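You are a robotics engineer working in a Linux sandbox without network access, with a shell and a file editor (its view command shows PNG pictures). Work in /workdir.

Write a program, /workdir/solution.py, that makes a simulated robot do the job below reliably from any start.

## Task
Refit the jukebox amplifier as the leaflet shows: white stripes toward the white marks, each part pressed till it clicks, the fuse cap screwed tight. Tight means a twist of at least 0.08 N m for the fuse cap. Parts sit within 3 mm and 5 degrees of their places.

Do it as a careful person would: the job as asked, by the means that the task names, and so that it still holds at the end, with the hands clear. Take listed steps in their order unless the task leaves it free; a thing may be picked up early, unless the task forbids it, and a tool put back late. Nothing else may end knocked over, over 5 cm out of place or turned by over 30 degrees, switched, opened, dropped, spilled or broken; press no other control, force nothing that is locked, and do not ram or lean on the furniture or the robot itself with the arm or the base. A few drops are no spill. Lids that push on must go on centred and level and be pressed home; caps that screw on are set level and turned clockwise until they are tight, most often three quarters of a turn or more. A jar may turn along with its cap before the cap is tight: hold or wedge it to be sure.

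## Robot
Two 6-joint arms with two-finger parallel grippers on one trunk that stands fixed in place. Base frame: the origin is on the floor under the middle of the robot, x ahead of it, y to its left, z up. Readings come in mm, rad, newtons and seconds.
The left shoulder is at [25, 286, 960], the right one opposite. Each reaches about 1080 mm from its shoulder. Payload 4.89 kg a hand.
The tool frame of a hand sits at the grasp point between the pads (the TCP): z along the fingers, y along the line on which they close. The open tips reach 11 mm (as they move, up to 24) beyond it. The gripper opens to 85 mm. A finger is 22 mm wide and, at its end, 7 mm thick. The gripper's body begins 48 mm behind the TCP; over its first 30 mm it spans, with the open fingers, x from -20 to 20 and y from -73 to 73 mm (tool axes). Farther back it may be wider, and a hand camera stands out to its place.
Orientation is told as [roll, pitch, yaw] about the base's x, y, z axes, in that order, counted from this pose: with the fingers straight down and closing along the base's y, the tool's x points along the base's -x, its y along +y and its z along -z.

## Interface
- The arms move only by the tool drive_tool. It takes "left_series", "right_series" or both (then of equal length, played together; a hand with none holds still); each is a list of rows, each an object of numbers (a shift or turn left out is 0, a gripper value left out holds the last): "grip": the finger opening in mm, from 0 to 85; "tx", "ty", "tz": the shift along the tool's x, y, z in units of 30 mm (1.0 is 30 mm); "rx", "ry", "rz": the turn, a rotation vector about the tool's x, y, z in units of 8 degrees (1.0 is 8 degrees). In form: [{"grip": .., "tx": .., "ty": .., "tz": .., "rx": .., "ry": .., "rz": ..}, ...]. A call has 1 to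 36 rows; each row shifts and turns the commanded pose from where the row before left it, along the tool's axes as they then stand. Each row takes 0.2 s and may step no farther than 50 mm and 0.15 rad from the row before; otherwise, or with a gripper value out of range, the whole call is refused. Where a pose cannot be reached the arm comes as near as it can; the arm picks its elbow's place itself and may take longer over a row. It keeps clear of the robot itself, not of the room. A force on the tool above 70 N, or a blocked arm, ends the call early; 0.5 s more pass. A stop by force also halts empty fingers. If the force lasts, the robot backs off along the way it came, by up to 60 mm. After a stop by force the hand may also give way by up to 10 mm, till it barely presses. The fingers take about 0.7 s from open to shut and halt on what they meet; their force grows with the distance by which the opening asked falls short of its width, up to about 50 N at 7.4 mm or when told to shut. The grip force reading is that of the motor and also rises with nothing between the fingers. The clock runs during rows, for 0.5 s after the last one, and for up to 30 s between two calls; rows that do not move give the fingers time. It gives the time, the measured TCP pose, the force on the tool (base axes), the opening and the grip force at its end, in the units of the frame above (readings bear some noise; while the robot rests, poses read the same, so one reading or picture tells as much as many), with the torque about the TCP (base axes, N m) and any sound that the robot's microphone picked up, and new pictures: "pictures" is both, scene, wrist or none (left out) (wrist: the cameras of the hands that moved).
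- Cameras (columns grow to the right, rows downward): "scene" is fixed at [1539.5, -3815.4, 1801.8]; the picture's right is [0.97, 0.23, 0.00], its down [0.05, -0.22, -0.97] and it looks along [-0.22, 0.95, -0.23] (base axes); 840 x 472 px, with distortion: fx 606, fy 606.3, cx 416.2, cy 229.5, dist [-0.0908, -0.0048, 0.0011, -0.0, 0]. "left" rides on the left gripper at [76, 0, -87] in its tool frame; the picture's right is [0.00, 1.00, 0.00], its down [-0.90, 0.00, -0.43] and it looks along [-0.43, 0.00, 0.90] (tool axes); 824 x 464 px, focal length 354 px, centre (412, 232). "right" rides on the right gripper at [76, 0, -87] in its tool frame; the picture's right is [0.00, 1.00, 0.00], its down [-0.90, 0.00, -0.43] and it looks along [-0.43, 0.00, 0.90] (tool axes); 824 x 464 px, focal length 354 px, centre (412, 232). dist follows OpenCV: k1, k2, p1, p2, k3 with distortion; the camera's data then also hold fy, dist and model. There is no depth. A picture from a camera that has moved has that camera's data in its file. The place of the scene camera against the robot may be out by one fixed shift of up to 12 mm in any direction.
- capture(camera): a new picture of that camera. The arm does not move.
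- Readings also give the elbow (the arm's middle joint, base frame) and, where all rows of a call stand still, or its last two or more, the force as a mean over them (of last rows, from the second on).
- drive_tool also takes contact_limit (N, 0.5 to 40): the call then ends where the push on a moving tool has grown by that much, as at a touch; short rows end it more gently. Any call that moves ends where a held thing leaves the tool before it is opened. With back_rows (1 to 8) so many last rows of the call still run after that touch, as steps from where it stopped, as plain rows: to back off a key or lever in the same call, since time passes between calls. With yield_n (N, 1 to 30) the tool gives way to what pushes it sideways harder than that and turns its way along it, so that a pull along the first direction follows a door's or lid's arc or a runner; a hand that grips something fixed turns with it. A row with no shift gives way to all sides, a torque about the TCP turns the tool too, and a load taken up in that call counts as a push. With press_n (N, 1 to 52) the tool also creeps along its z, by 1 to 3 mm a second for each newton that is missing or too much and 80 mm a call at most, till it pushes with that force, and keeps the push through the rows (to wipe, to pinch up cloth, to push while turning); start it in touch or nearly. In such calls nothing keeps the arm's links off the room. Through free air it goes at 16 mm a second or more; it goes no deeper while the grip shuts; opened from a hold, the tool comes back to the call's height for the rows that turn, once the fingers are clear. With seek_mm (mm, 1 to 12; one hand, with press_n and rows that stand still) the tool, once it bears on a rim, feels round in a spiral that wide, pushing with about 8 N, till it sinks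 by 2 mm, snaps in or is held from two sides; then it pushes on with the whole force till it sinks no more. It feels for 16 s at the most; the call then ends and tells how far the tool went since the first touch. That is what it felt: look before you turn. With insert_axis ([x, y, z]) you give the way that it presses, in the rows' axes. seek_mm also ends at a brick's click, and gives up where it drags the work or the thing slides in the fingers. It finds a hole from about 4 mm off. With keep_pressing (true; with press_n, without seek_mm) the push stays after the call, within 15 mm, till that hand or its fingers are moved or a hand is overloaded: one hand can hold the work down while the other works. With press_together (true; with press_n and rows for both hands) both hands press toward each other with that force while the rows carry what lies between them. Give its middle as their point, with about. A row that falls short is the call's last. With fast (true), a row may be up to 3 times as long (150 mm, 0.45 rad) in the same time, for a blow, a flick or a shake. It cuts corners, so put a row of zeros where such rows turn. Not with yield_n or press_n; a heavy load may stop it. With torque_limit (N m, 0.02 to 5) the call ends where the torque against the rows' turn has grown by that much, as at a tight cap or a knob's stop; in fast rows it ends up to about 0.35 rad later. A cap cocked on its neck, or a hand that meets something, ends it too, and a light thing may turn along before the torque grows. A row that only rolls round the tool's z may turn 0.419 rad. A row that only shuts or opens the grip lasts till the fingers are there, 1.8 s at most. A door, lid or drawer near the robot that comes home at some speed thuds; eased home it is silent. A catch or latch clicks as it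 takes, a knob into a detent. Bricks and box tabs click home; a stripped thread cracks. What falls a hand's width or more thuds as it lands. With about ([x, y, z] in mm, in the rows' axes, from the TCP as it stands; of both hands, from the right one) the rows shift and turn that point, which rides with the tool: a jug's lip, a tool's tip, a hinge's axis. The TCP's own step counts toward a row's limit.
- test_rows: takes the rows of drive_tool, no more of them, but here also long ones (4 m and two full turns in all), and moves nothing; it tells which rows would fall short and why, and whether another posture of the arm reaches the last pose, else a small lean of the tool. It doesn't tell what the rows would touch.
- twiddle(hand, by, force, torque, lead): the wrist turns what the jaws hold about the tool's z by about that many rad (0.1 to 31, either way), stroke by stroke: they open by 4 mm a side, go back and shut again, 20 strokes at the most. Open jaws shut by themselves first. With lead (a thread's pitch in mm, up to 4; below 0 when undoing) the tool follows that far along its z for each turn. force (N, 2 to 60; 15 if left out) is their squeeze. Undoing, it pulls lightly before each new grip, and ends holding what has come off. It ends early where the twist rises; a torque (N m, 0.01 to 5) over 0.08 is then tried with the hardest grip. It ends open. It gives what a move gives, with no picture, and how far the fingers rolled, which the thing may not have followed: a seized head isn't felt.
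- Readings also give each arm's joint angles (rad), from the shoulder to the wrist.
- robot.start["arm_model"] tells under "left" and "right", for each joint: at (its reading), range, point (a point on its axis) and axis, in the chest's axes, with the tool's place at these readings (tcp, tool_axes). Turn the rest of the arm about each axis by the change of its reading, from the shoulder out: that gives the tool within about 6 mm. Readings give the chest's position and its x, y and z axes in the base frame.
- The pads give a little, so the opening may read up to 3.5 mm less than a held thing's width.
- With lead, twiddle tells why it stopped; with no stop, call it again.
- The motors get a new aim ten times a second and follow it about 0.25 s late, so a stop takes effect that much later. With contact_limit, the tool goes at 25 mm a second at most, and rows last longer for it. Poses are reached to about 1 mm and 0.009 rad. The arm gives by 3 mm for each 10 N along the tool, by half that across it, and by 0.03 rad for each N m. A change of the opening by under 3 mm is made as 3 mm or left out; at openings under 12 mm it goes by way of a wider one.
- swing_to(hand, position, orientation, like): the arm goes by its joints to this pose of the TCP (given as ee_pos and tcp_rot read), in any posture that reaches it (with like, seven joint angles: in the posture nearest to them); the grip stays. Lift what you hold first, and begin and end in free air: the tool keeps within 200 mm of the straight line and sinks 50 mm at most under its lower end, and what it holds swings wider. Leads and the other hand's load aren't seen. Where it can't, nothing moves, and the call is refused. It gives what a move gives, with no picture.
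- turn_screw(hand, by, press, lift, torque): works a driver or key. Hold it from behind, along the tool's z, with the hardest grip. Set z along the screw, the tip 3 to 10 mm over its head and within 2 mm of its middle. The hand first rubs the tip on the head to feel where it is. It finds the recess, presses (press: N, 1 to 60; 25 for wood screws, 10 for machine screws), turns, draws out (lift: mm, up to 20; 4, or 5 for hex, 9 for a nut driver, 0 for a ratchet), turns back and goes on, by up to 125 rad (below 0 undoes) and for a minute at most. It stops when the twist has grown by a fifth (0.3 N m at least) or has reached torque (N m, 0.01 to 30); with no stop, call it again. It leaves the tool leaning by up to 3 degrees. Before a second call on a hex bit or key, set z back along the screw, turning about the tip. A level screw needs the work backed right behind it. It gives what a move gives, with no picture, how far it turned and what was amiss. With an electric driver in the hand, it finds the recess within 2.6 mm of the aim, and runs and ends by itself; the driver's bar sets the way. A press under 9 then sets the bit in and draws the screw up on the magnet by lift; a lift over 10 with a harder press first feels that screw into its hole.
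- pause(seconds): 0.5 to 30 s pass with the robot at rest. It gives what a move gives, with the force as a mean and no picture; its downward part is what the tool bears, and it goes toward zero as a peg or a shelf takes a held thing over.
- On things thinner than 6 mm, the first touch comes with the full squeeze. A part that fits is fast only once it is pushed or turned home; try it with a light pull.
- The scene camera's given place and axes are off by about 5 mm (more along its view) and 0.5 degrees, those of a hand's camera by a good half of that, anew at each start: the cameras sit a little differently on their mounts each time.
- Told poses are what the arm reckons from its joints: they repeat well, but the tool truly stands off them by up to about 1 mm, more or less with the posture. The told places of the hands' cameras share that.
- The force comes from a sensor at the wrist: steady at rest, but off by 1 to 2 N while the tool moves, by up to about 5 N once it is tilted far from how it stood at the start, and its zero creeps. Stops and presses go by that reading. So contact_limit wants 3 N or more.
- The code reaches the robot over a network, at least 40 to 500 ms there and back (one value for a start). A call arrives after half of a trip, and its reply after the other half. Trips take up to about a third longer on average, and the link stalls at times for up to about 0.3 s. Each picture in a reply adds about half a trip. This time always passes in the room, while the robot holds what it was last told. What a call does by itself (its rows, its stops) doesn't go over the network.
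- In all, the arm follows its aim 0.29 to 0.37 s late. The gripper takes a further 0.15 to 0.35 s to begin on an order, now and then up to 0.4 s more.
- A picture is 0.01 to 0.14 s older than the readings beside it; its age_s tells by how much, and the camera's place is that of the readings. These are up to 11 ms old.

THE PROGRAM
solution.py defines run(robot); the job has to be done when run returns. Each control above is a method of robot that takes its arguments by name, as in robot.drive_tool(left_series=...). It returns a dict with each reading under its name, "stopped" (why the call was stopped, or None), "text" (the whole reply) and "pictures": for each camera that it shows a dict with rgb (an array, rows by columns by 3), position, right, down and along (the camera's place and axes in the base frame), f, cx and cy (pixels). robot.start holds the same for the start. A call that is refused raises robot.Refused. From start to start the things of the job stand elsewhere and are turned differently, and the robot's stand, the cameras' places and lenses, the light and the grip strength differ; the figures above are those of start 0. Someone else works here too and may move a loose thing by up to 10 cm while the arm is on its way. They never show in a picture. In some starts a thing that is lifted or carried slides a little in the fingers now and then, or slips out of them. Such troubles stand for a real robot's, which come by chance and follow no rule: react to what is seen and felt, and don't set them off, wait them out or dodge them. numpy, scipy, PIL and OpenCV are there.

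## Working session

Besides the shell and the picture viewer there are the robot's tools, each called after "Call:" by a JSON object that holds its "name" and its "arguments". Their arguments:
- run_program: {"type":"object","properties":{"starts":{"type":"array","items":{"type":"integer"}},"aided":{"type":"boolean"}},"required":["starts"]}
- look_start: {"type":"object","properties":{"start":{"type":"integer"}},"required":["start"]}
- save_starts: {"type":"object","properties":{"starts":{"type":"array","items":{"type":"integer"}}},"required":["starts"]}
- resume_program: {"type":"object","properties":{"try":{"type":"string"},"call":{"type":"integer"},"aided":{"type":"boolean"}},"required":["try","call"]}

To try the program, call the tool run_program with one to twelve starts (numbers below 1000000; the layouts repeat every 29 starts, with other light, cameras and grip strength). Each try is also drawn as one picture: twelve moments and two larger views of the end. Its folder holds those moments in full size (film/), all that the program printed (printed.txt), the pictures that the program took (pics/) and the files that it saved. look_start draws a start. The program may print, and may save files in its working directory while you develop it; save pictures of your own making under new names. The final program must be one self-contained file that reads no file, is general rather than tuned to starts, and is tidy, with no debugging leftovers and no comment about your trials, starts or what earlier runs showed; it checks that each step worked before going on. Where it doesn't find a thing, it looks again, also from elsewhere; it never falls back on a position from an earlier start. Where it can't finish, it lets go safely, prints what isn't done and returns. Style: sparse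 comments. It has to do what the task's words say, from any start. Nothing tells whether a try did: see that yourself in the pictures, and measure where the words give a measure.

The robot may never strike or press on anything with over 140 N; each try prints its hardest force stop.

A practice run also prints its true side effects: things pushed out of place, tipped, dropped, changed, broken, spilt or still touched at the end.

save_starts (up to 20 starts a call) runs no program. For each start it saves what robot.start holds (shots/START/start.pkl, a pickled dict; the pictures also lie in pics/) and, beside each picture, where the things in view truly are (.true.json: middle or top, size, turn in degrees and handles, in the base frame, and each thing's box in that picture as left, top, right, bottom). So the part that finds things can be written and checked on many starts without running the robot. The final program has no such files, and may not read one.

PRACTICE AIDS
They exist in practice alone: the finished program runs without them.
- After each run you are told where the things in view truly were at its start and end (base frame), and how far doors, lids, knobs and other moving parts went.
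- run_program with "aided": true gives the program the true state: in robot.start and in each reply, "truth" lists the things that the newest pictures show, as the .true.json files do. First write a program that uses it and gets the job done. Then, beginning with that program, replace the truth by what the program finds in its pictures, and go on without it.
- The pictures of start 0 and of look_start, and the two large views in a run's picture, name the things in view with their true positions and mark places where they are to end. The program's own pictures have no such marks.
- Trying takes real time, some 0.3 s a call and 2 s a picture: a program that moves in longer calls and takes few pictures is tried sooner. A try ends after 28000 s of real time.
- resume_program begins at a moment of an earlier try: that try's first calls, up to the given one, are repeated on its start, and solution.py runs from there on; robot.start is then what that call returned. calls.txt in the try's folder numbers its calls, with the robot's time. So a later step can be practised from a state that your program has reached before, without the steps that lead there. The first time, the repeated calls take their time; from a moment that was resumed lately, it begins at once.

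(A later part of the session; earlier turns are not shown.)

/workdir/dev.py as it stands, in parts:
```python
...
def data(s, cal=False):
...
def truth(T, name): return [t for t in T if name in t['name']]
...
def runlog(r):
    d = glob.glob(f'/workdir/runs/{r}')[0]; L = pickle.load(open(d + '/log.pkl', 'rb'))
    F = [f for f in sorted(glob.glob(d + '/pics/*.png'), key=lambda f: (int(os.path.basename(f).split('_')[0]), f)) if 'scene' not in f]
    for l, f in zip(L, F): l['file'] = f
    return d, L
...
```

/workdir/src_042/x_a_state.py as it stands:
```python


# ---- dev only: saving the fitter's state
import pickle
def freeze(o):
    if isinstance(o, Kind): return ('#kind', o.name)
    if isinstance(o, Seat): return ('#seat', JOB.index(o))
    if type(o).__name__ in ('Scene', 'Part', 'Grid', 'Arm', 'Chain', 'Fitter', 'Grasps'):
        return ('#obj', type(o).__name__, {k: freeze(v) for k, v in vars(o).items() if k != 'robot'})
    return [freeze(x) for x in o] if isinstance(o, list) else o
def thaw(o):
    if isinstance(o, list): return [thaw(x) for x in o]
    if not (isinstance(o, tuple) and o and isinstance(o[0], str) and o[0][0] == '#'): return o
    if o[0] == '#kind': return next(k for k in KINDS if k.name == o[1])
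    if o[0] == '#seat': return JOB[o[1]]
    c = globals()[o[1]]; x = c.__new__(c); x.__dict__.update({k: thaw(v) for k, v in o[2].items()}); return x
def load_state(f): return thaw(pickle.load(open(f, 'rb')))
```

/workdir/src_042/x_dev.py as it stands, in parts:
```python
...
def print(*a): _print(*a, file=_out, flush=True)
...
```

```bash
cd /workdir && sed -n 60,125p runs/042_start34/trace.txt | cut -c1-260; cat src/x_dev.py; cat dev.py
```

```text
 inspect #215-225 1s left w 24.9 foot [-0.7 -0.  35.2] axis [  0.4   0.3 -57.3]
    sockets [-0.1 -0.1] err [-0.4  0.2  1.5] tilt 0/1 yaw 60/-89.0
   #230 l {'contact_limit': 3.5} z 837.0 F [1.8, -0.1, 0.7] w 24.9    the force on the tool changed by as much as 
   #231 l {'press_n': 10, 'seek_mm': 4} z 836.8 F [1.2, 0.1, 0.8] w 24.4  [-0.1, 0.1, -0.2] stopped in row 5 (left hand): it sank and bears again, or is held from two sides; the commanded pose is now the measured one
 lower #226-231 0s z 4.4 F [1.2 0.1 0.8]
   #232 l {'press_n': 5, 'torque_limit': 0.2} z 835.8 F [-3.4, 0.0, 4.5] w 24.4   None
   #233 l {'contact_limit': 10} z 835.8 F [-1.4, -0.4, -2.3] w 24.4    the force on the tool changed by as much as 
   #236 l {'hand': 'left', 'force': 20, 'by': 12, 'torque': 0.2, 'lead': 1.5} z 832.7 F [0.4, 0.2, -0.4] w 36.1   None
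   #237 l {'hand': 'left', 'force': 20, 'by': 12, 'torque': 0.2, 'lead': 1.5} z 832.5 F [0.9, 1.0, -0.4] w 36.4   the twist at the wrist rose to the torque asked for
 screw #232-237 0s 
 follow_chassis #239-243 0s [789.2  77.  731.2] 139.9 true [([789.0, 77.0, 787.0], 140.0)]
 height_of #244-247 0s -1.6
fit #204-247 3s ===== fuse cap
 locate #248-255 1s 0.55 err [ 0.5 -0.   1.2] tilt 91/90 yaw -108/-113.0
 plan_pick #256-255 0s c 1.3 right p120 s15 w21 play 16
    still 0.58 err [ 0.5 -0.   1.2] tilt 91/90 yaw -108/-113.0
 hold #260-260 0s right w 20.4 foot [-12.9  -0.   16.2] axis [49.6  0.  28.6]
   #262 r {} z 888.0 F [0.7, -0.9, -0.4] w 0.0   stopped in row 5 (right hand): the held thing left the tool; the commanded pose is now the measured one
small valve: the part slipped out
 follow_chassis #264-270 0s [789.2  77.  731.2] 139.9 true [([789.0, 77.0, 787.0], 140.0)]
 take_stock #271-286 19s table 731.2, 10 parts [('valve shield', 5)]
 locate #287-292 1s 0.55 err [ 0.4 -0.   0.4] tilt 89/90 yaw -100/172.0
 plan_pick #293-292 0s 
small valve: the part cannot be reached
 follow_chassis #297-300 0s [789.2  77.  731.2] 139.9 true [([789.0, 77.0, 787.0], 140.0)]
 take_stock #301-322 21s table 731.2, 9 parts []
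 locate #323-328 1s 0.53 err [ 0.3 -0.6  0.7] tilt 88/90 yaw -99/-6.0
 plan_pick #329-328 0s 
small valve: the part cannot be reached
 follow_chassis #333-339 0s [789.2  77.  731.2] 139.9 true [([789.0, 77.0, 787.0], 140.0)]
 take_stock #340-357 20s table 731.2, 8 parts []
 locate #358-361 1s 0.52 err [-0.8 -0.1  0.7] tilt 91/90 yaw 15/16.0
 plan_pick #362-361 3s c 5.9 right p105 s42 w21 play 16
    still 0.53 err [-0.8 -0.1  0.7] tilt 91/90 yaw 15/16.0
 hold #366-366 0s right w 20.4 foot [-39.4   0.   10.2] axis [55.3 -0.  15.1]
 hand_over #368-367 0s 
    fit_held 0.71 moved [-0.9  0.  -0. ] err [0.3 0.7 0. ] tilt 110/110 yaw 127/-53.0
  hold #378-378 0s left w 20.4 foot [ 9.1 -0.  10. ] axis [-40.5   0.   40.5]
 hand_over #368-380 1s 
    fit_held 0.71 moved [ 1.6  0.1 -1.1] err [-1.4  0.7  0.6] tilt 65/63 yaw 40/-140.0
  hold #392-392 0s right w 20.7 foot [ 8.7 -0.  53.8] axis [-15.7   0.  -55.1]
 hand_over #381-394 1s 
    fit_held 0.43 moved [-0.4  0.  -0.8] err [-0.2  0.3  0.7] tilt 36/35 yaw 25/-155.0
 inspect #395-407 1s right w 20.7 foot [ 7.8  0.  53.1] axis [-14.7  -0.1 -55.4]
    sockets [0.1 0.5] err [1.  0.7 0.6] tilt 0/1 yaw -165/15.0
   #412 r {'contact_limit': 3.5} z 840.5 F [-0.2, 0.2, 1.1] w 20.4    the force on the tool changed by as much as 
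 lower #408-412 0s z 0.9 F [-0.2  0.2  1.1]
   #416 r {} z 839.0 F [-7.7, -1.7, 27.2] w 20.4 snap  None
 push #413-419 0s z -0.6 F [-0.2 -0.6 10.5]
fit #248-421 72s ===== small valve
small valve: none is in sight
 follow_chassis #423-426 0s [789.2  77.  731.2] 139.9 true [([789.0, 77.0, 787.0], 140.0)]
 take_stock #427-442 20s table 731.2, 9 parts [('valve shield', 5)]
 locate #443-448 1s 0.53 err [ 0.2 -0.3  0.5] tilt 89/90 yaw -102/172.0
 plan_pick #449-448 0s 
small valve: the part cannot be reached
 follow_chassis #451-454 0s [789.2  77.  731.2] 139.9 true [([789.0, 77.0, 787.0], 140.0)]
 take_stock #455-472 20s table 731.2, 8 parts []
 locate #473-478 1s 0.51 err [ 0.4 -0.6  0.6] tilt 88/90 yaw -99/-6.0
 plan_pick #479-478 0s 
small valve: the part cannot be reached
 follow_chassis #483-489 0s [789.2  77.  731.2] 139.9 true [([789.0, 77.0, 787.0], 140.0)]
 take_stock #490-510 26s table 731.2, 9 parts []
 locate #511-516 1s 0.50 err [ 0.3 -0.4  0.7] tilt 87/90 yaw -100/-6.0
 plan_pick #517-516 0s 
small valve: the part cannot be reached


# ---- dev only
import pickle, time, traceback
np.set_printoptions(suppress=True, precision=1, linewidth=200)
_out = open('trace.txt', 'w'); _print = print
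def print(*a): _print(*a, file=_out, flush=True)
SEEN = set()
def short(t):
    t = str(t); key = ''.join(c for c in t if c.isalpha()).replace('left', '').replace('right', '')
    if key in SEEN: return t[t.find(':') + 1:][:45] if ':' in t else t[:45]
    SEEN.add(key); return t
class Spy:
    def __init__(s, robot): s.r, s.start, s.Refused, s.n, s.truth, s.last = robot, robot.start, robot.Refused, 0, robot.start.get('truth'), {}
    def __getattr__(s, name):
        def call(**k):
            r = getattr(s.r, name)(**k); s.n += 1
            if name == 'capture': s.truth = r.get('truth')
            else: s.last = r
            opts = {a: b for a, b in k.items() if 'series' not in a and a != 'insert_axis'}
            if name != 'capture' and (r['stopped'] or r.get('heard') or name != 'drive_tool' or 'press_n' in k):
                h = 'left' if 'left_series' in k or k.get('hand') == 'left' else 'right'
                print('   #%d' % s.n, h[0], opts, 'z', r[h + '_ee_pos'][2], 'F', r[h + '_force'], 'w', r[h + '_width'], r.get('heard') or '', r.get('the %s tool went since the first touch' % h, ''), short(r['stopped']))
            return r
        return call
LOG, STACK = [], []
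def true_of(f, part, pose):
    c = apply(pose, [0, 0, part.kind.length / 2]); T = [t for t in f.robot.truth or [] if part.kind.name in t['name']]
    if not T: return 'no truth'
    t = min(T, key=lambda t: norm(t['centre'] - c))
    return 'err %s tilt %.0f/%s yaw %.0f/%s' % (c - t['centre'], np.arccos(pose[2, 2]) / DEG, t['tilt'], np.arctan2(pose[1, 0], pose[0, 0]) / DEG, t['yaw'])
def spy_on(name):
    old = getattr(Fitter, name)
    def new(self, *a, **k):
        STACK.append(name); t0, n0 = time.process_time(), self.robot.n
        try: r = old(self, *a, **k)
        finally: STACK.pop()
        note = ''
        if name == 'locate': note = '%.2f ' % r + true_of(self, a[0], a[0].pose)
        if name == 'plan_pick' and r: note = 'c %.1f %s p%.0f s%.0f w%.0f play %d' % (r[0], r[1].name, np.arccos(-r[2].pose[2, 2]) / DEG, apply(r[2].pose, [0, 0, tip(r[2].width)])[2], r[2].width, r[3])
        if name in ('hold', 'inspect'): note = '%s w %.1f foot %s axis %s' % (a[0].name, a[0].opening, a[0].load.pose[:3, 3], a[0].load.pose[:3, 2] / DEG)
        if name in ('push', 'lower'): note = 'z %.1f F %s' % (a[0].measured[2, 3] - (a[2][2, 3] if name == 'lower' else a[1] + 4), a[0].force)
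        if name == 'stripe_error': note = '%.1f ' % (r / DEG) + true_of(self, a[0], self.scene.chassis @ shift(*apply(inv(self.scene.chassis), a[0].pose[:3, 3])))
        if name == 'follow_chassis': C = self.scene.chassis; note = '%s %.1f true %s' % (C[:3, 3], np.arctan2(C[1, 0], C[0, 0]) / DEG, [(t['centre'], t['yaw']) for t in self.robot.truth or [] if 'chassis' in t['name']])
        if name == 'height_of': note = '%.1f' % r
        if name == 'fit': note = '===== ' + a[0].kind.name; pickle.dump(LOG, open('log.pkl', 'wb'))
        if name in ('find_chassis', 'take_stock'): note = 'table %.1f, %d parts %s' % (self.scene.table, len(self.scene.parts), [(p.kind.name, true_start(self, p)) for p in self.scene.parts if true_start(self, p) > 4])
        if name != 'lift': print(' ' * len(STACK) + name, '#%d-%d' % (n0 + 1, self.robot.n), '%.0fs' % (time.process_time() - t0), note)
        return r
    setattr(Fitter, name, new)
def true_start(f, p):
    return round(min([norm(t['centre'] - p.centre) for l in LOG[-20:] for t in l['truth'] or [] if p.kind.name in t['name']] or [0]))
for _n in 'follow_chassis lift find_chassis height_of take_stock locate plan_pick drag hold hand_over inspect put_down lower push press_on_top screw stripe_error line_up fit'.split(): spy_on(_n)
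_view = Mover.view
def view(self, arm, picture):
    v = _view(self, arm, picture); d = {k: x for k, x in v.__dict__.items() if k != 'rgb'}
    LOG.append(dict(n=self.robot.n, view=d, tag=tuple(STACK), truth=self.robot.truth, seat=len(self.scene.fitted), chassis=self.scene.chassis,
                    loads={a.name: (a.load.kind.name, a.load.pose.copy(), a.held_width) for a in self.arms if a.load}, parts=[(p.kind.name, p.pose.copy(), p.sunk) for p in self.scene.parts]))
    return v
Mover.view = view
_fit_held = fit_held
def fit_held(arm, views):
    before = arm.load.centre; r = _fit_held(arm, views)
    print('    fit_held %.2f moved %s' % (r, arm.load.centre - before), true_of(FITTER[0], arm.load, arm.measured @ arm.load.pose)); return r
_socket_offset = socket_offset
def socket_offset(view, chassis):
    r = _socket_offset(view, chassis); a = [a for a in FITTER[0].arms if a.load][0]
    print('    sockets', np.array(r), true_of(FITTER[0], a.load, a.measured @ a.load.pose)); return r
_settle = Mover.settle
def settle(self, arm):
    d = arm.measured[:3, 3] - arm.aim[:3, 3]; a = angle_of(inv(arm.aim) @ arm.measured); r = _settle(self, arm)
    if r and norm(d) > 7: print('   #%d ASTRAY' % self.robot.n, arm.name, d, '%.3f' % a, 'q', arm.q.round(2).tolist(), self.other(arm).q.round(2).tolist())
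    return r
Mover.settle = settle
_still = Scene.still_there
def still(self, view, part):
    r = _still(self, view, part); print('    still %.2f' % r, true_of(FITTER[0], part, part.pose)); return r
Scene.still_there = still
_centre_stripe = centre_stripe
def centre_stripe(view, pose):
    r = _centre_stripe(view, pose); print('    stripe', r and round(r / DEG, 1)); return r
FITTER = []; _init = Fitter.__init__
def init(self, *a): _init(self, *a); FITTER.append(self)
Fitter.__init__ = init
def dump(tag, *extra):
    f = FITTER[0]; pickle.dump(freeze([f, *extra]), open('state_%04d_%s.pkl' % (f.robot.n, tag), 'wb'))
_go = Mover.go
def go(self, arm, pose):
    try: return _go(self, arm, pose)
    except Failed as e:
        if 'way' in str(e) or 'held up' in str(e):
            dump('go', arm.name, pose); print('   #%d GO FAILED' % self.robot.n, arm.name, [fr.name for fr in traceback.extract_stack()[-7:-1] if fr.name not in ('new', 'go')], str(e)[-8:])
        raise
Mover.go = go
_fit = Fitter.fit
def fit(self, seat): dump('fit'); return _fit(self, seat)
Fitter.fit = fit
def attach(robot):
    name = open('/workdir/resume.txt').read().strip(); f = load_state(name)[0]; f.robot = robot; FITTER.append(f); f.scene.__dict__.setdefault('astray', False); f.scene.__dict__.setdefault('doubted', [])
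    robot.n = int(name.split('_')[-2]); return f
def resumed(robot):
    f = attach(robot)
    try:
        for seat in JOB[len(f.scene.fitted):][:int(open('/workdir/count.txt').read())]: f.fit(seat)
    except Failed as trouble: print('Stopped:', trouble)
    f.clear_away()
_run = run
def run(robot):
    try: (_run if 'arm_model' in robot.start and {'left', 'right'} <= set(robot.start.get('pictures', ())) else resumed)(Spy(robot))
    except Exception: print(traceback.format_exc()); _print('CRASH', traceback.format_exc()[-200:])
    pickle.dump(LOG, open('log.pkl', 'wb'))
    _print('fitted', len(FITTER[0].scene.fitted)); print('cpu %.0f' % time.process_time(), 'clock', FITTER[0].robot.last.get('clock'))
import pickle, glob, json, time, sys, os
for _f in sorted(glob.glob('/workdir/src/[a-w]*_*.py')) + ['/workdir/src/x_a_state.py']: exec(compile(open(_f).read(), _f, 'exec'))
np.set_printoptions(suppress=True, precision=2, linewidth=170)
def mkview(d):
    v = View.__new__(View); v.__dict__.update(d); return v
def data(s, cal=False):
    log = pickle.load(open(f'/workdir/data/{s}.pkl', 'rb')); T = {}
    for _, _, tr in log:
        for t in tr: T[(t['name'], tuple(t['centre']))] = t
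    V = [(t, mkview(v)) for t, v, _ in log]; cast = {v.hand: colour_cast(v.rgb) for _, v in V[:2]}
    for _, v in V: v.cast = cast[v.hand]
    if cal:
        m, C = pickle.load(open('/workdir/data/cal.pkl', 'rb'))[s]
        for _, v in V: v.mount[:] = m[v.hand]
        return V, list(T.values()), C
    return V, list(T.values())
def save(ims, cols, f='m', scale=1):
    ims = [np.clip(i, 0, 255).astype(np.uint8) for i in ims]; ims = [np.dstack([i] * 3) if i.ndim == 2 else i for i in ims]
    h, w = max(i.shape[0] for i in ims), max(i.shape[1] for i in ims)
    ims = [cv2.copyMakeBorder(i, 0, h - i.shape[0] + 2, 0, w - i.shape[1] + 2, 0) for i in ims]
    ims += [ims[0] * 0] * (-len(ims) % cols)
    im = np.vstack([np.hstack(ims[k:k + cols]) for k in range(0, len(ims), cols)])
    cv2.imwrite(f'/workdir/view/{f}.png', cv2.resize(im, None, fx=scale, fy=scale, interpolation=cv2.INTER_AREA if scale < 1 else cv2.INTER_CUBIC)[..., ::-1])
def label(im, t, p=(3, 12), c=(255, 255, 0), s=.4):
    im = np.ascontiguousarray(im); cv2.putText(im, str(t), p, 0, s, c, 1, cv2.LINE_AA); return im
def truth(T, name): return [t for t in T if name in t['name']]
def true_chassis(T):
    ch = truth(T, 'chassis')[0]; C = shift(*ch['centre'][:2], 730) @ turn(z=ch['yaw'] * DEG)
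    return C, (C if abs(ch['yaw']) < 110 else C @ turn(z=np.pi))
NAME = {k.name: k for k in KINDS}; NAME['cartridge fuse'] = FUSE
def draw(v, kind, pose, half=60, zoom=2, col=(0, 255, 0)):
    c = v.project(apply(pose, [0, 0, kind.length / 2])); M = np.array([[zoom, 0, zoom * (half - c[0])], [0, zoom, zoom * (half - c[1])]])
    im = cv2.warpAffine(v.rgb, M, (int(2 * half * zoom),) * 2, flags=cv2.INTER_CUBIC)
    if col:
        for p in v.project(apply(pose, outline(kind, apply(inv(pose), v.camera[:3, 3]))[0])): cv2.circle(im, np.int32(M @ [*p, 1] + .5), 0, col, -1)
    return im
def best_views(V, p, n=3):
    ok = [v for v in V if v.read(v.clear, p + np.array([[30, 0, 0], [-30, 0, 0], [0, 30, 0], [0, -30, 0], [0, 0, 0]])).min() > .99]
    return sorted(ok, key=lambda v: norm(v.camera[:3, 3] - p))[:n]
def scene(s):
    S = pickle.load(open(f'/workdir/data/sc/{s}.pkl', 'rb'))
    for p in S.parts: p.kind = NAME[p.kind.name]
    S.grid = Grid(S.grid.pose, 640, 400, 2); S.doubted = []; S.bumps = []; S.astray = False
    return S
def runlog(r):
    d = glob.glob(f'/workdir/runs/{r}')[0]; L = pickle.load(open(d + '/log.pkl', 'rb'))
    F = [f for f in sorted(glob.glob(d + '/pics/*.png'), key=lambda f: (int(os.path.basename(f).split('_')[0]), f)) if 'scene' not in f]
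    for l, f in zip(L, F): l['file'] = f
    return d, L
def lview(l):
    v = mkview(l['view']); assert v.hand in l['file']; v.rgb = cv2.imread(l['file'])[..., ::-1].copy(); return v
def locates(r):
    """(views, kind, survey pose, sunk, truth) for each close look"""
    d, L = runlog(r); out = []
    for a, b in zip(L, L[1:]):
        if a['tag'][-1:] == b['tag'][-1:] == ('locate',) and b['n'] - a['n'] <= 3 and not (out and out[-1][5] is a):
            V = [lview(a), lview(b)]
            k, p, sunk = min(a['parts'], key=lambda p: sum(norm(v.project(apply(p[1], [0, 0, NAME[p[0]].length / 2])) - [412, 170]) for v in V))
            T = truth(a['truth'] + b['truth'], k); c = apply(p, [0, 0, NAME[k].length / 2])
            out.append((V, NAME[k], p, sunk, min(T, key=lambda t: norm(t['centre'] - c)) if T else None, b))
    for o in out:
        for v in o[0]: v.set_bare(v.plain == np.bincount(v.plain.ravel())[1:].argmax() + 1)
    return out
```

```bash
cd /workdir && sed -n 225,295p runs/042_start60/trace.txt | cut -c1-280; cat src/e_motion.py
```

```text
 hand_over #810-822 1s 
    fit_held 0.70 moved [-0.8 -0.1  1.9] err [ 0.1 -0.4 -0.9] tilt 45/44 yaw 180/-102.0
  hold #832-832 0s right w 29.9 foot [-7.4  0.  82. ] axis [  7.9  -0.  -56.8]
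 hand_over #823-834 1s 
    fit_held 0.61 moved [-1.3 -0.2 -0.4] err [0.5 0.5 1.2] tilt 45/45 yaw -58/26.0
    stripe -1.5
 inspect #835-849 2s right w 29.9 foot [-7.9 -0.6 81.7] axis [  6.8   0.5 -56.9]
    sockets [0.1 0.3] err [-0.7  0.5  0.8] tilt 0/0 yaw -134/-39.0
   #854 r {'contact_limit': 3.5} z 870.0 F [0.1, 1.3, -1.3] w 29.7    the force on the tool changed by as much as 
 lower #850-854 1s z 0.8 F [ 0.1  1.3 -1.3]
   #857 r {} z 868.7 F [-1.9, -0.6, 22.2] w 29.7 snap  None
 push #855-860 0s z -0.5 F [-2.1 -1.2  7.8]
    stripe 5.2
    stripe 5.8
  stripe_error #863-868 1s 5.5 err [-0.4  0.4  1.2] tilt 0/0 yaw -44/-39.0
   #873 GO FAILED right ['fit', 'fit', 'insert', 'line_up'] ight arm
output valve: no clear way for the right arm
 follow_chassis #874-877 0s [763.7 165.1 731. ] -44.0 true [([764.0, 165.0, 787.0], -44.0)]
 take_stock #878-899 13s table 731.0, 3 parts [('output valve', 393)]
 locate #900-903 1s 0.54 err [ 0.7 -0.1 -0.7] tilt 90/91 yaw 46/-44.0
 plan_pick #904-903 4s c 0.4 right p90 s41 w30 play 16
    still 0.56 err [ 0.7 -0.1 -0.7] tilt 90/91 yaw 46/-44.0
 hold #908-908 0s right w 29.7 foot [-41.8   0.   12.8] axis [57.3 -0.   0.2]
    fit_held 0.70 moved [-0.6  0.1 -0.5] err [ 0.2  1.  -0.2] tilt 53/53 yaw 68/156.0
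  hold #917-917 0s left w 29.9 foot [ 0.7  0.  84.3] axis [  0.   -0.  -57.3]
 hand_over #910-919 1s 
    fit_held 0.70 moved [ 0.2  0.1 -0.1] err [0.4 0.3 0.3] tilt 57/57 yaw -35/70.0
    stripe -3.0
 inspect #920-937 2s left w 29.9 foot [ 0.5  0.4 84.2] axis [  0.6  -0.3 -57.3]
    sockets [-0.1  0.1] err [0.3 0.2 0.7] tilt 0/1 yaw -134/-45.0
   #943 l {} z 924.2 F [1.4, 0.2, 3.7] w 29.9   stopped in row 5 (left hand): the force on the tool passed its limit at 78 N (the readings are from after the stop); the commanded pose is now the measured one
   #945 l {'contact_limit': 3.5} z 924.3 F [1.5, 0.3, 0.5] w 29.9    the force on the tool changed by as much as 
  push #946-950 0s z -1.5 F [ 0.9 -0.2 11.9]
   #951 l {'press_n': 10, 'seek_mm': 4} z 924.4 F [2.0, -0.7, 7.8] w 29.7  [-1.1, -0.1, 0.1] None
 lower #938-951 0s z 53.0 F [ 2.  -0.7  7.8]
output valve: it does not go in
 follow_chassis #953-965 0s [763.7 165.1 731. ] -44.0 true [([764.0, 165.0, 787.0], -44.0)]
    fit_held 0.13 moved [ 0.9 -0.  -0. ] err [  8.6 -24.6 -21.1] tilt 51/53 yaw 25/109.0
output valve: the hand does not hold what it should
 follow_chassis #982-986 0s [763.7 165.1 731. ] -44.0 true [([764.0, 165.0, 787.0], -44.0)]
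   #992 l {} z 824.1 F [1.9, 1.6, -0.7] w 42.3 thud  None
 put_down #987-992 0s 
output valve: it is not where it was seen
 follow_chassis #1002-1005 0s [763.7 165.1 731. ] -44.0 true [([764.0, 165.0, 787.0], -44.0)]
 take_stock #1006-1023 14s table 731.0, 2 parts [('output valve', 300)]
output valve: it is not where it was seen
 follow_chassis #1029-1032 0s [763.7 165.1 731. ] -44.0 true [([764.0, 165.0, 787.0], -44.0)]
 take_stock #1033-1047 23s table 731.0, 2 parts []
 locate #1048-1052 0s 0.41 err [0.5 1.  1.2] tilt 1/0 yaw -134/-39.0
 plan_pick #1053-1052 1s c 0.1 left p0 s55 w30 play 16
    still 0.47 err [0.5 1.  1.2] tilt 1/0 yaw -134/-39.0
   #1057 l {} z 866.0 F [2.0, -2.5, 0.0] w 29.9 pop  None
 hold #1057-1057 0s left w 29.9 foot [-0.9 -0.  78.9] axis [  0.2   0.  -57.3]
    fit_held 0.64 moved [-1.6  0.1  0.8] err [-0.1  0.9  0.2] tilt 41/41 yaw 86/170.0
    stripe 3.8
 inspect #1059-1075 2s left w 29.7 foot [-1.8  0.1 79.6] axis [ -0.7  -0.1 -57.3]
    sockets [ 0.4 -0.1] err [-0.5 -0.3  0.8] tilt 0/1 yaw -134/-44.0
   #1080 l {'contact_limit': 3.5} z 867.6 F [1.2, 0.0, 0.4] w 29.7    the force on the tool changed by as much as 
 lower #1076-1080 0s z 0.9 F [1.2 0.  0.4]
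   #1083 l {} z 866.3 F [-5.7, 2.2, 27.5] w 29.7 snap  None
 push #1081-1085 0s z -0.4 F [ 3.4 -0.9  7.1]
    stripe -0.9
    stripe 0.3
  stripe_error #1088-1092 0s -0.3 err [-0.4  0.4  1.2] tilt 0/0 yaw -44/-44.0
 line_up #1088-1092 0s 
fit #756-1092 94s ===== output valve
output valve: none is in sight
 follow_chassis #1094-1098 0s [763.7 165.1 731. ] -44.0 true [([764.0, 165.0, 787.0], -44.0)]
 take_stock #1099-1113 14s table 731.0, 2 parts [('output valve', 385)]
output valve: it is not where it was seen
 follow_chassis #1120-1123 0s [763.7 165.1 731. ] -44.0 true [([764.0, 165.0, 787.0], -44.0)]
# ---------------------------------------------------------------- moving

MARGIN = 12
TRUNK = [Solid(shift(-40, 0, 750), (170, 250, 750)), Solid(shift(0, 0, 900), (150, 510, 120))]


class Arm:
    def __init__(self, name, start):
        self.name = name
        side = 1 if name == 'left' else -1
        self.chain = Chain(side, np.add(start['chest position'], start['arm_model'][name]['point'][0]))
        self.mount, self.cast = np.zeros(6), colour_cast(start['pictures'][name]['rgb'])
        self.load, self.held_width, self.slid = None, 0, False
        self.read(start)
        self.aim = self.measured
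        self.rest = self.chain.joints(shift(400, side * 560, USUAL_TABLE + 380) @ DOWN)

    def read(self, reply):
        def value(key):
            return np.asarray(reply[f'{self.name}_{key}'], float)

        self.measured = frame(value('ee_pos'), Rotation.from_euler('xyz', value('tcp_rot')).as_matrix()) @ DOWN
        self.q = np.delete(value('joint angles'), 2)
        self.opening, self.force, self.torque = float(value('width')), value('force'), value('torque')

    def balls(self, q, opening=None, loaded=True):
        tool, links = self.chain.forward(q)
        own = hand_balls(min(round(self.opening if opening is None else opening), 85))
        if self.load and loaded:
            own = np.vstack([own, self.load.balls()])
        return np.concatenate([placed(tool, own), links], -2)

    def roll_left(self, q):
        """How far the wrist can still roll about the tool's z."""
        return JOINTS_HIGH[5] + self.chain.side * q[..., 5]

    def reaches(self, paths):
        """Joint angles along paths (n, k, 4, 4), and which paths the arm can follow."""
        q = self.chain.joints(paths)
        return q, np.isfinite(q).all((1, 2)) & (np.abs(np.diff(q, axis=1)) < 0.7).all((1, 2))


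class Mover:
    """Plans and makes moves that keep clear of the scene."""

    def __init__(self, robot, scene):
        self.robot, self.scene = robot, scene
        self.arms = [Arm(name, robot.start) for name in ('left', 'right')]
        self.random = np.random.default_rng(0)
        self.clicks = 0     # less those that were heard to pop out again

    def other(self, arm):
        return self.arms[arm is self.arms[0]]

    def gaps(self, balls, ignore=(), squeeze=0, floor=0):
        """How far spheres are from all but the arms; loose things count as smaller by squeeze, the table as lower by floor."""
        but_upper_arm = balls - [0, 0, 0, 1000] * (balls[..., 3:] == LINK_RADII[-1])
        return np.min([gap_to_solids(balls, self.scene.furniture()), gap_to_solids(but_upper_arm, TRUNK),
                       (balls[..., 2] - balls[..., 3]).min(-1) - self.scene.table + floor,
                       self.scene.loose_gaps(balls, ignore) + squeeze], axis=0)

    def room(self, arm, balls, *options, **more):
        """The same for an arm's spheres, counting the other arm as parked."""
        other = self.other(arm)
        parked = other.balls(other.rest, 85, loaded=False)
        return np.minimum(self.gaps(balls, *options, **more), gap_to_balls(balls, parked[parked[:, 3] > 20]) - 8)

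    def gaps_on_way(self, arm, q, opening=None):
        balls, other = arm.balls(q, opening), self.other(arm)
        return np.minimum(self.gaps(balls), gap_to_balls(balls, other.balls(other.q)))

    def sweep(self, arm, a, b):
        """Joint angles from a to b, in steps that a row can take."""
        t = np.linspace(0, 1, 41)
        poses = arm.chain.forward(a + (b - a) * t[:, None])[0]
        steps = inv(poses[:-1]) @ poses[1:]
        length = np.r_[0, np.cumsum(np.maximum(norm(steps[:, :3, 3], axis=1) / 42, angle_of(steps) / 0.13) + 1e-6)]
        t = np.interp(np.linspace(0, length[-1], int(length[-1]) + 2), length, t)
        return a + (b - a) * t[1:, None]

    def route(self, arm, goal):
        """Joint waypoints to the goal, or None."""
        start = arm.q
        ends = self.gaps_on_way(arm, np.array([start, goal]))
        places = arm.chain.forward(np.array([start, goal]))[0]
        if not ends[1] > -1:
            return None

        def clear(a, b):
            q = np.linspace(a, b, 3 * len(self.sweep(arm, a, b)) + 1)
            away = norm(arm.chain.forward(q)[0][:, None, :3, 3] - places[:, :3, 3], axis=-1)
            return (self.gaps_on_way(arm, q) >= np.minimum(MARGIN, (ends - 1 + 0.1 * away).min(1))).all()

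        if clear(start, goal):
            return [goal]
        lifts = [shift(z=z) @ shift(*-back * unit((p[:3, 3] - arm.chain.base) * [1, 1, 0])) @ p
                 for p in places for z, back in ((60, 0), (130, 30), (220, 100), (300, 200))]
        nodes = [q for q in arm.chain.joints(np.array(lifts)) if np.isfinite(q[0])]
        for spread in (0.0, 0.3, 0.6, 0.9, 0.4):
            mix = self.random.random((14, 1))
            extra = start * mix + goal * (1 - mix) + spread * self.random.normal(size=(14, 6))
            extra[:, 1] -= self.random.uniform(0.1, 0.6, 14)
            nodes += list(np.clip(extra, JOINTS_LOW, JOINTS_HIGH))
            nodes = [q for q, gap in zip(nodes, self.gaps_on_way(arm, np.array(nodes))) if gap > MARGIN]
            path = shortest_path([start, goal] + nodes, clear)
            if path:
                return path
        return None

    def take(self, reply):
        for arm in self.arms:
            arm.read(reply)
        heard = str(reply.get('heard'))
        self.clicks += heard.count('snap') + heard.count('click') - heard.count('pop')
        return reply

    def drive(self, arm, rows, **options):
        """Plays rows, and tells whether they ran to their end."""
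        for k in range(0, len(rows), 36):
            try:
                reply = self.robot.drive_tool(**{arm.name + '_series': rows[k:k + 36]}, **options)
            except self.robot.Refused as refusal:
                arm.aim = arm.measured
                raise Failed(refusal) from refusal
            stopped = self.take(reply)['stopped']
            if stopped:
                arm.aim = arm.measured
                break
        for holder in self.arms:
            if holder.load and holder.opening < max(holder.held_width - 5, 2):
                holder.load = None
                raise Failed('the part slipped out')
        return not stopped

    def follow(self, arm, poses, **options):
        steps = inv(np.concatenate([arm.aim[None], poses[:-1]])) @ poses
        turns = Rotation.from_matrix(steps[:, :3, :3]).as_rotvec() / (8 * DEG)
        rows = [dict(zip(('tx', 'ty', 'tz', 'rx', 'ry', 'rz'), map(float, [*step[:3, 3] / 30, *rv])))
                for step, rv in zip(steps, turns)]
        arm.aim = poses[-1]
        return self.drive(arm, rows, **options)

    def straight(self, arm, pose, step=20, **options):
        return self.follow(arm, np.concatenate([between(arm.aim, pose, step), [pose]]), **options)

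    def go(self, arm, pose):
        """Moves through free air, making room first if the other arm is in the way and holds nothing."""
        goal, other = arm.chain.joints(pose), self.other(arm)
        for aside in ([], [other], [arm, other]):
            for parker in aside:
                if parker is arm or not parker.load:
                    self.park(parker)
            if self.move(arm, goal):
                return
        raise Failed(f'no clear way for the {arm.name} arm')

    def move(self, arm, goal):
        """Moves to joint angles; tells whether there was a way."""
        way, pose = self.route(arm, goal), arm.chain.forward(goal)[0]
        if not way:
            return False
        legs = [self.sweep(arm, a, b) for a, b in zip([arm.q] + way, way)]
        self.settle(arm)
        done = self.follow(arm, arm.chain.forward(np.vstack([np.vstack([leg, leg[-1]]) for leg in legs]))[0])
        if self.settle(arm) or not done:
            if norm(arm.measured[:3, 3] - pose[:3, 3]) > 15:
                raise Failed(f'the {arm.name} arm was held up')
            self.straight(arm, pose)
        return True

    def settle(self, arm):
        """In free air the hand is where it was sent: mends the reckoning of that, and tells whether it had to."""
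        for _ in range(2):
            if norm(arm.measured[:3, 3] - arm.aim[:3, 3]) < 1.8 and angle_of(inv(arm.aim) @ arm.measured) < 0.02:
                return False
            self.drive(arm, [{}] * 2)
        arm.aim = arm.measured
        return True

    def park(self, arm):
        return norm(arm.q - arm.rest) < 0.1 or self.move(arm, arm.rest)

    def grip(self, arm, opening):
        self.drive(arm, [{'grip': float(np.clip(opening, 0, 85))}])

    def ready(self, arm, opening):
        """Sets the opening of an empty hand, parking it first if its fingers would touch anything."""
        if abs(min(opening, 85) - arm.opening) > 1.5:
            if min(self.gaps_on_way(arm, arm.q, width) for width in np.linspace(arm.opening, opening, 6)) < 3:
                self.go(arm, arm.chain.forward(arm.rest)[0])
            self.grip(arm, opening)

    def picture(self, arm):
        return self.view(arm, self.robot.capture(camera=arm.name)['pictures'][arm.name])

    def view(self, arm, picture):
        return View(picture, arm, self.arms)


def shortest_path(nodes, clear):
    """The way from the first node to the second, testing only those legs that a shortest way uses."""
    nodes = np.array(nodes)
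    cost = norm((nodes[:, None] - nodes) * [3, 3, 2, 1, 1, 0.5], axis=-1) + 0.5
    cost[0, 1] = cost[1, 0] = np.inf
    tested = set()
    while True:
        before = dijkstra(cost, indices=0, return_predecessors=True)[1]
        path = [1]
        while path[0] > 0:
            path.insert(0, before[path[0]])
        if path[0] < 0:
            return None
        for a, b in zip(path, path[1:]):
            if (a, b) not in tested and not clear(nodes[a], nodes[b]):
                cost[a, b] = cost[b, a] = np.inf
                break
            tested.add((a, b))
        else:
            return list(nodes[path[1:]])
```

```bash
cd /workdir && cat src/a_geometry.py src/x_a_state.py; cat > t/r1.py <<'E'
from dev import *
d,L=runlog('042_start34')
seen=None
for l in L:
    T=[(tuple(np.round(t['centre'])),t['yaw'],t['tilt']) for t in truth(l['truth'] or [],'small')]
    if T and T!=seen and (l['n']<30 or 245<l['n']<335): print(l['n'],l['tag'][-1:],T); seen=T
print(sorted(os.listdir(d))[:30])
V,T=data(5); print([(t['centre'],t['yaw']) for t in truth(T,'small')])
E
./py t/r1.py | cut -c1-250 | tail -32
```

```text
"""Refits the jukebox amplifier with both arms, seeing through the hand cameras."""
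import itertools
from dataclasses import dataclass
from functools import cache, cached_property

import cv2
import numpy as np
from scipy import ndimage
from scipy.optimize import least_squares
from scipy.sparse.csgraph import dijkstra
from scipy.spatial.transform import Rotation

# ---------------------------------------------------------------- geometry (mm, rad)

UP = np.array([0.0, 0.0, 1.0])
DEG = np.pi / 180
inv, norm = np.linalg.inv, np.linalg.norm


def unit(v):
    v = np.asarray(v, float)
    return v / np.maximum(norm(v, axis=-1, keepdims=True), 1e-12)


def frame(position=(0, 0, 0), axes=np.eye(3)):
    position, axes = np.asarray(position, float), np.asarray(axes)
    pose = np.zeros(np.broadcast_shapes(position.shape[:-1], axes.shape[:-2]) + (4, 4))
    pose[..., :3, :3], pose[..., :3, 3], pose[..., 3, 3] = axes, position, 1
    return pose


def vector(x, y, z):
    return np.stack(np.broadcast_arrays(x, y, z), -1).astype(float)


def shift(x=0, y=0, z=0):
    return frame(vector(x, y, z))


def turn(x=0, y=0, z=0):
    v = vector(x, y, z)
    return frame(axes=Rotation.from_rotvec(v.reshape(-1, 3)).as_matrix().reshape(v.shape + (3,)))


def nudge(six):
    return shift(*six[:3]) @ turn(*six[3:])


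def apply(pose, points):
    moved = np.asarray(points) @ np.swapaxes(pose[..., :3, :3], -1, -2)
    return moved + (pose[..., None, :3, 3] if pose.ndim > 2 else pose[:3, 3])


def angle_of(pose):
    return np.arccos(np.clip((np.trace(pose[..., :3, :3], axis1=-2, axis2=-1) - 1) / 2, -1, 1))


def wrap(angle):
    return (angle + np.pi) % (2 * np.pi) - np.pi


def combos(*axes):
    """Every combination of the given values, one array an axis."""
    return [a.ravel() for a in np.meshgrid(*axes, indexing='ij')]


def circle(n):
    return np.arange(n) * 2 * np.pi / n - np.pi


def between(a, b, step):
    rv = Rotation.from_matrix((inv(a) @ b)[:3, :3]).as_rotvec()
    n = int(np.ceil(max(norm(b[:3, 3] - a[:3, 3]) / step, norm(rv) / 0.12, 1)))
    t = np.arange(1, n + 1)[:, None] / n
    return frame(a[:3, 3] + (b[:3, 3] - a[:3, 3]) * t, (a @ turn(*(rv * t).T))[:, :3, :3])


class Failed(Exception):
    """A step did not work."""


# ---------------------------------------------------------------- the arms

DOWN = turn(y=np.pi)
EYE = frame((76, 0, -87), unit([[0, 1, 0], [-0.9026, 0, -0.4305], [-0.4305, 0, 0.9026]]).T)
UPPER_ARM, FOREARM, SIDE, WRIST, HAND = 425, 392, 134, 100, 242
LINK_RADII = np.repeat([56, 80], [13, 8])   # of the spheres along the wrist and forearm, and the upper arm
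JOINTS_LOW = np.array([-2.9, -1.2, 0.16, -1.05, 0.35, -3.0])
JOINTS_HIGH = np.array([2.9, 1.85, 2.7, 4.6, 2.79, 3.0])
FINGER_END = np.array([(x, y, z) for x in (-11, 0, 11) for y, z in ((0, 0), (4, 0), (7.5, -3.5))])


def tip(opening):
    """How far the fingertips reach beyond the TCP."""
    return np.sqrt(57.15 ** 2 - (opening / 2 - 5.3) ** 2) - 32.4


@cache
def hand_balls(opening):
    """Spheres (x, y, z, radius) that cover a hand, in its tool frame."""
    t, h = tip(opening), opening / 2

    def row(a, b, radius, n):
        return [(*p, radius) for p in np.linspace(a, b, n)]

    finger = [(x, h + y, t + z, 0) for x, y, z in FINGER_END]
    for x in (-7.3, 0, 7.3):
        finger += row((x, h + 3.75, t - 3.75), (x, h + 3.75, t - 31), 3.75, 5)
    for x in (-6.5, 6.5):
        finger += row((x, h + 7.6, t - 39), (x, h + 16, t - 45), 8, 2)
        finger += row((x, h + 25.6, t - 51), (x, 55 + h / 5, t - 88 - h / 4), 8, 5)
    for x in (-11.5, 11.5):
        finger += row((x, h + 7.6, t - 45), (x, 13, -77), 8.5, 5)
    finger += [(0, 44, -80, 13)]
    body = row((0, -18, -88), (0, 18, -88), 24, 3) + row((0, 0, -112), (0, 0, -190), 40, 4)
    body += row((84, -8, -100), (84, 8, -100), 22, 2) + row((45, 0, -128), (68, 0, -116), 12, 2)
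    body += [(-52, 0, z, 20) for z in (-92, -112)]
    return np.array(finger + [(x, -y, z, r) for x, y, z, r in finger] + [(*p, r + 3) for *p, r in body])


class Chain:
    """Kinematics of one arm with its elbow up."""

    def __init__(self, side, base):
        self.side, self.base = side, np.asarray(base, float)

    def forward(self, q):
        """The tool poses, and spheres along the wrist and the links."""
        s, a = self.side, [q[..., i, None] for i in range(6)]
        out = np.cos(a[0]) * [1, 0, 0] - s * np.sin(a[0]) * [0, 1, 0]
        across = -s * np.cross(UP, out)

        def ray(angle):
            return np.sin(angle) * out + np.cos(angle) * UP

        elbow = self.base + UPPER_ARM * ray(a[1])
        wrist = elbow + FOREARM * ray(a[1] + a[2])
        pitch = a[1] + a[2] - a[3] + np.pi / 2
        w = ray(pitch)
        z = np.sin(a[4]) * ray(pitch + np.pi / 2) + np.cos(a[4]) * across
        x = -np.cos(a[5]) * w + s * np.sin(a[5]) * np.cross(z, w)
        bend = wrist + SIDE * across
        knuckle = bend + WRIST * w
        links = [elbow + (wrist - elbow) * t for t in np.linspace(0, 1, 7)]
        links += [wrist + 65 * across, bend, bend - 25 * w, bend + 50 * w, knuckle, knuckle - 25 * z]
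        links += [self.base + (elbow - self.base) * t + 138 * across for t in np.linspace(0, 1, 6)]
        links += [self.base + 0 * across, self.base - 90 * UP + 0 * across]
        links = np.stack(links, -2)
        tool = frame(knuckle + HAND * z, np.stack([x, np.cross(z, x), z], -1))
        return tool, np.concatenate([links, 0 * links[..., :1] + LINK_RADII[:, None]], -1)

    def joints(self, tool):
        """The joint angles for tool poses, NaN where these are out of reach."""
        s, x, z = self.side, tool[..., :3, 0], tool[..., :3, 2]
        p = tool[..., :3, 3] - HAND * z - self.base
        with np.errstate(invalid='ignore', divide='ignore'):
            swing = np.arctan2(p[..., 1], p[..., 0]) + s * np.arcsin(SIDE / norm(p[..., :2], axis=-1))
            out = vector(np.cos(swing), np.sin(swing), 0)
            lean = np.arccos(-s * (z * np.cross(UP, out)).sum(-1))
            pitch = wrap(np.arctan2(-z[..., 2], (z * out).sum(-1)) - np.pi / 2) + np.pi / 2
            w = np.sin(pitch)[..., None] * out + np.cos(pitch)[..., None] * UP
            roll = np.arctan2(s * (x * np.cross(z, w)).sum(-1), -(x * w).sum(-1))
            far, high = (p * out).sum(-1) - WRIST * np.sin(pitch), p[..., 2] - WRIST * np.cos(pitch)
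            elbow = np.arccos((far ** 2 + high ** 2 - UPPER_ARM ** 2 - FOREARM ** 2) / (2 * UPPER_ARM * FOREARM))
            lift = np.arctan2(far, high) - np.arctan2(FOREARM * np.sin(elbow), UPPER_ARM + FOREARM * np.cos(elbow))
            q = np.stack([-s * swing, lift, elbow, lift + elbow - pitch + np.pi / 2, lean, roll], -1)
            return np.where(((q > JOINTS_LOW) & (q < JOINTS_HIGH)).all(-1, keepdims=True), q, np.nan)




# ---- dev only: saving the fitter's state
import pickle
def freeze(o):
    if isinstance(o, Kind): return ('#kind', o.name)
    if isinstance(o, Seat): return ('#seat', JOB.index(o))
    if type(o).__name__ in ('Scene', 'Part', 'Grid', 'Arm', 'Chain', 'Fitter', 'Grasps'):
        return ('#obj', type(o).__name__, {k: freeze(v) for k, v in vars(o).items() if k != 'robot'})
    return [freeze(x) for x in o] if isinstance(o, list) else o
def thaw(o):
    if isinstance(o, list): return [thaw(x) for x in o]
    if not (isinstance(o, tuple) and o and isinstance(o[0], str) and o[0][0] == '#'): return o
    if o[0] == '#kind': return next(k for k in KINDS if k.name == o[1])
    if o[0] == '#seat': return JOB[o[1]]
    c = globals()[o[1]]; x = c.__new__(c); x.__dict__.update({k: thaw(v) for k, v in o[2].items()}); return x
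def load_state(f): return thaw(pickle.load(open(f, 'rb')))
0 () [((np.float64(781.0), np.float64(-195.0), np.float64(740.0)), 16.0, 90), ((np.float64(1085.0), np.float64(-180.0), np.float64(740.0)), 87.0, 90), ((np.float64(1049.0), np.float64(-150.0), np.float64(740.0)), -113.0, 90)]
16 ('find_chassis',) [((np.float64(1085.0), np.float64(-180.0), np.float64(740.0)), 87.0, 90), ((np.float64(1049.0), np.float64(-150.0), np.float64(740.0)), -113.0, 90)]
18 ('find_chassis',) [((np.float64(781.0), np.float64(-195.0), np.float64(740.0)), 16.0, 90), ((np.float64(1085.0), np.float64(-180.0), np.float64(740.0)), 87.0, 90), ((np.float64(1049.0), np.float64(-150.0), np.float64(740.0)), -113.0, 90)]
247 ('height_of',) [((np.float64(1085.0), np.float64(-180.0), np.float64(740.0)), 87.0, 90), ((np.float64(1049.0), np.float64(-150.0), np.float64(740.0)), -113.0, 90)]
268 ('follow_chassis',) [((np.float64(781.0), np.float64(-195.0), np.float64(740.0)), 16.0, 90), ((np.float64(1159.0), np.float64(-189.0), np.float64(740.0)), -6.0, 90), ((np.float64(1136.0), np.float64(-146.0), np.float64(740.0)), 172.0, 90)]
270 ('follow_chassis',) [((np.float64(1159.0), np.float64(-189.0), np.float64(740.0)), -6.0, 90), ((np.float64(1136.0), np.float64(-146.0), np.float64(740.0)), 172.0, 90)]
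272 ('take_stock',) [((np.float64(781.0), np.float64(-195.0), np.float64(740.0)), 16.0, 90), ((np.float64(1159.0), np.float64(-189.0), np.float64(740.0)), -6.0, 90), ((np.float64(1136.0), np.float64(-146.0), np.float64(740.0)), 172.0, 90)]
278 ('take_stock',) [((np.float64(781.0), np.float64(-195.0), np.float64(740.0)), 16.0, 90)]
282 ('take_stock',) [((np.float64(781.0), np.float64(-195.0), np.float64(740.0)), 16.0, 90), ((np.float64(1159.0), np.float64(-189.0), np.float64(740.0)), -6.0, 90), ((np.float64(1136.0), np.float64(-146.0), np.float64(740.0)), 172.0, 90)]
286 ('take_stock',) [((np.float64(781.0), np.float64(-195.0), np.float64(740.0)), 16.0, 90)]
289 ('locate',) [((np.float64(781.0), np.float64(-195.0), np.float64(740.0)), 16.0, 90), ((np.float64(1159.0), np.float64(-189.0), np.float64(740.0)), -6.0, 90), ((np.float64(1136.0), np.float64(-146.0), np.float64(740.0)), 172.0, 90)]
300 ('follow_chassis',) [((np.float64(1159.0), np.float64(-189.0), np.float64(740.0)), -6.0, 90), ((np.float64(1136.0), np.float64(-146.0), np.float64(740.0)), 172.0, 90)]
305 ('take_stock',) [((np.float64(781.0), np.float64(-195.0), np.float64(740.0)), 16.0, 90), ((np.float64(1159.0), np.float64(-189.0), np.float64(740.0)), -6.0, 90), ((np.float64(1136.0), np.float64(-146.0), np.float64(740.0)), 172.0, 90)]
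311 ('take_stock',) [((np.float64(781.0), np.float64(-195.0), np.float64(740.0)), 16.0, 90)]
318 ('take_stock',) [((np.float64(781.0), np.float64(-195.0), np.float64(740.0)), 16.0, 90), ((np.float64(1159.0), np.float64(-189.0), np.float64(740.0)), -6.0, 90), ((np.float64(1136.0), np.float64(-146.0), np.float64(740.0)), 172.0, 90)]
['calls.txt', 'film', 'film.png', 'log.pkl', 'pics', 'printed.txt', 'solution.py', 'state_0042_fit.pkl', 'state_0086_fit.pkl', 'state_0120_fit.pkl', 'state_0157_fit.pkl', 'state_0203_fit.pkl', 'state_0247_fit.pkl', 'state_0421_fit.pkl', 'trace.txt']
[([781.0, -195.0, 740.0], 16.0), ([1085.0, -180.0, 740.0], 87.0), ([1049.0, -150.0, 740.0], -113.0)]
```

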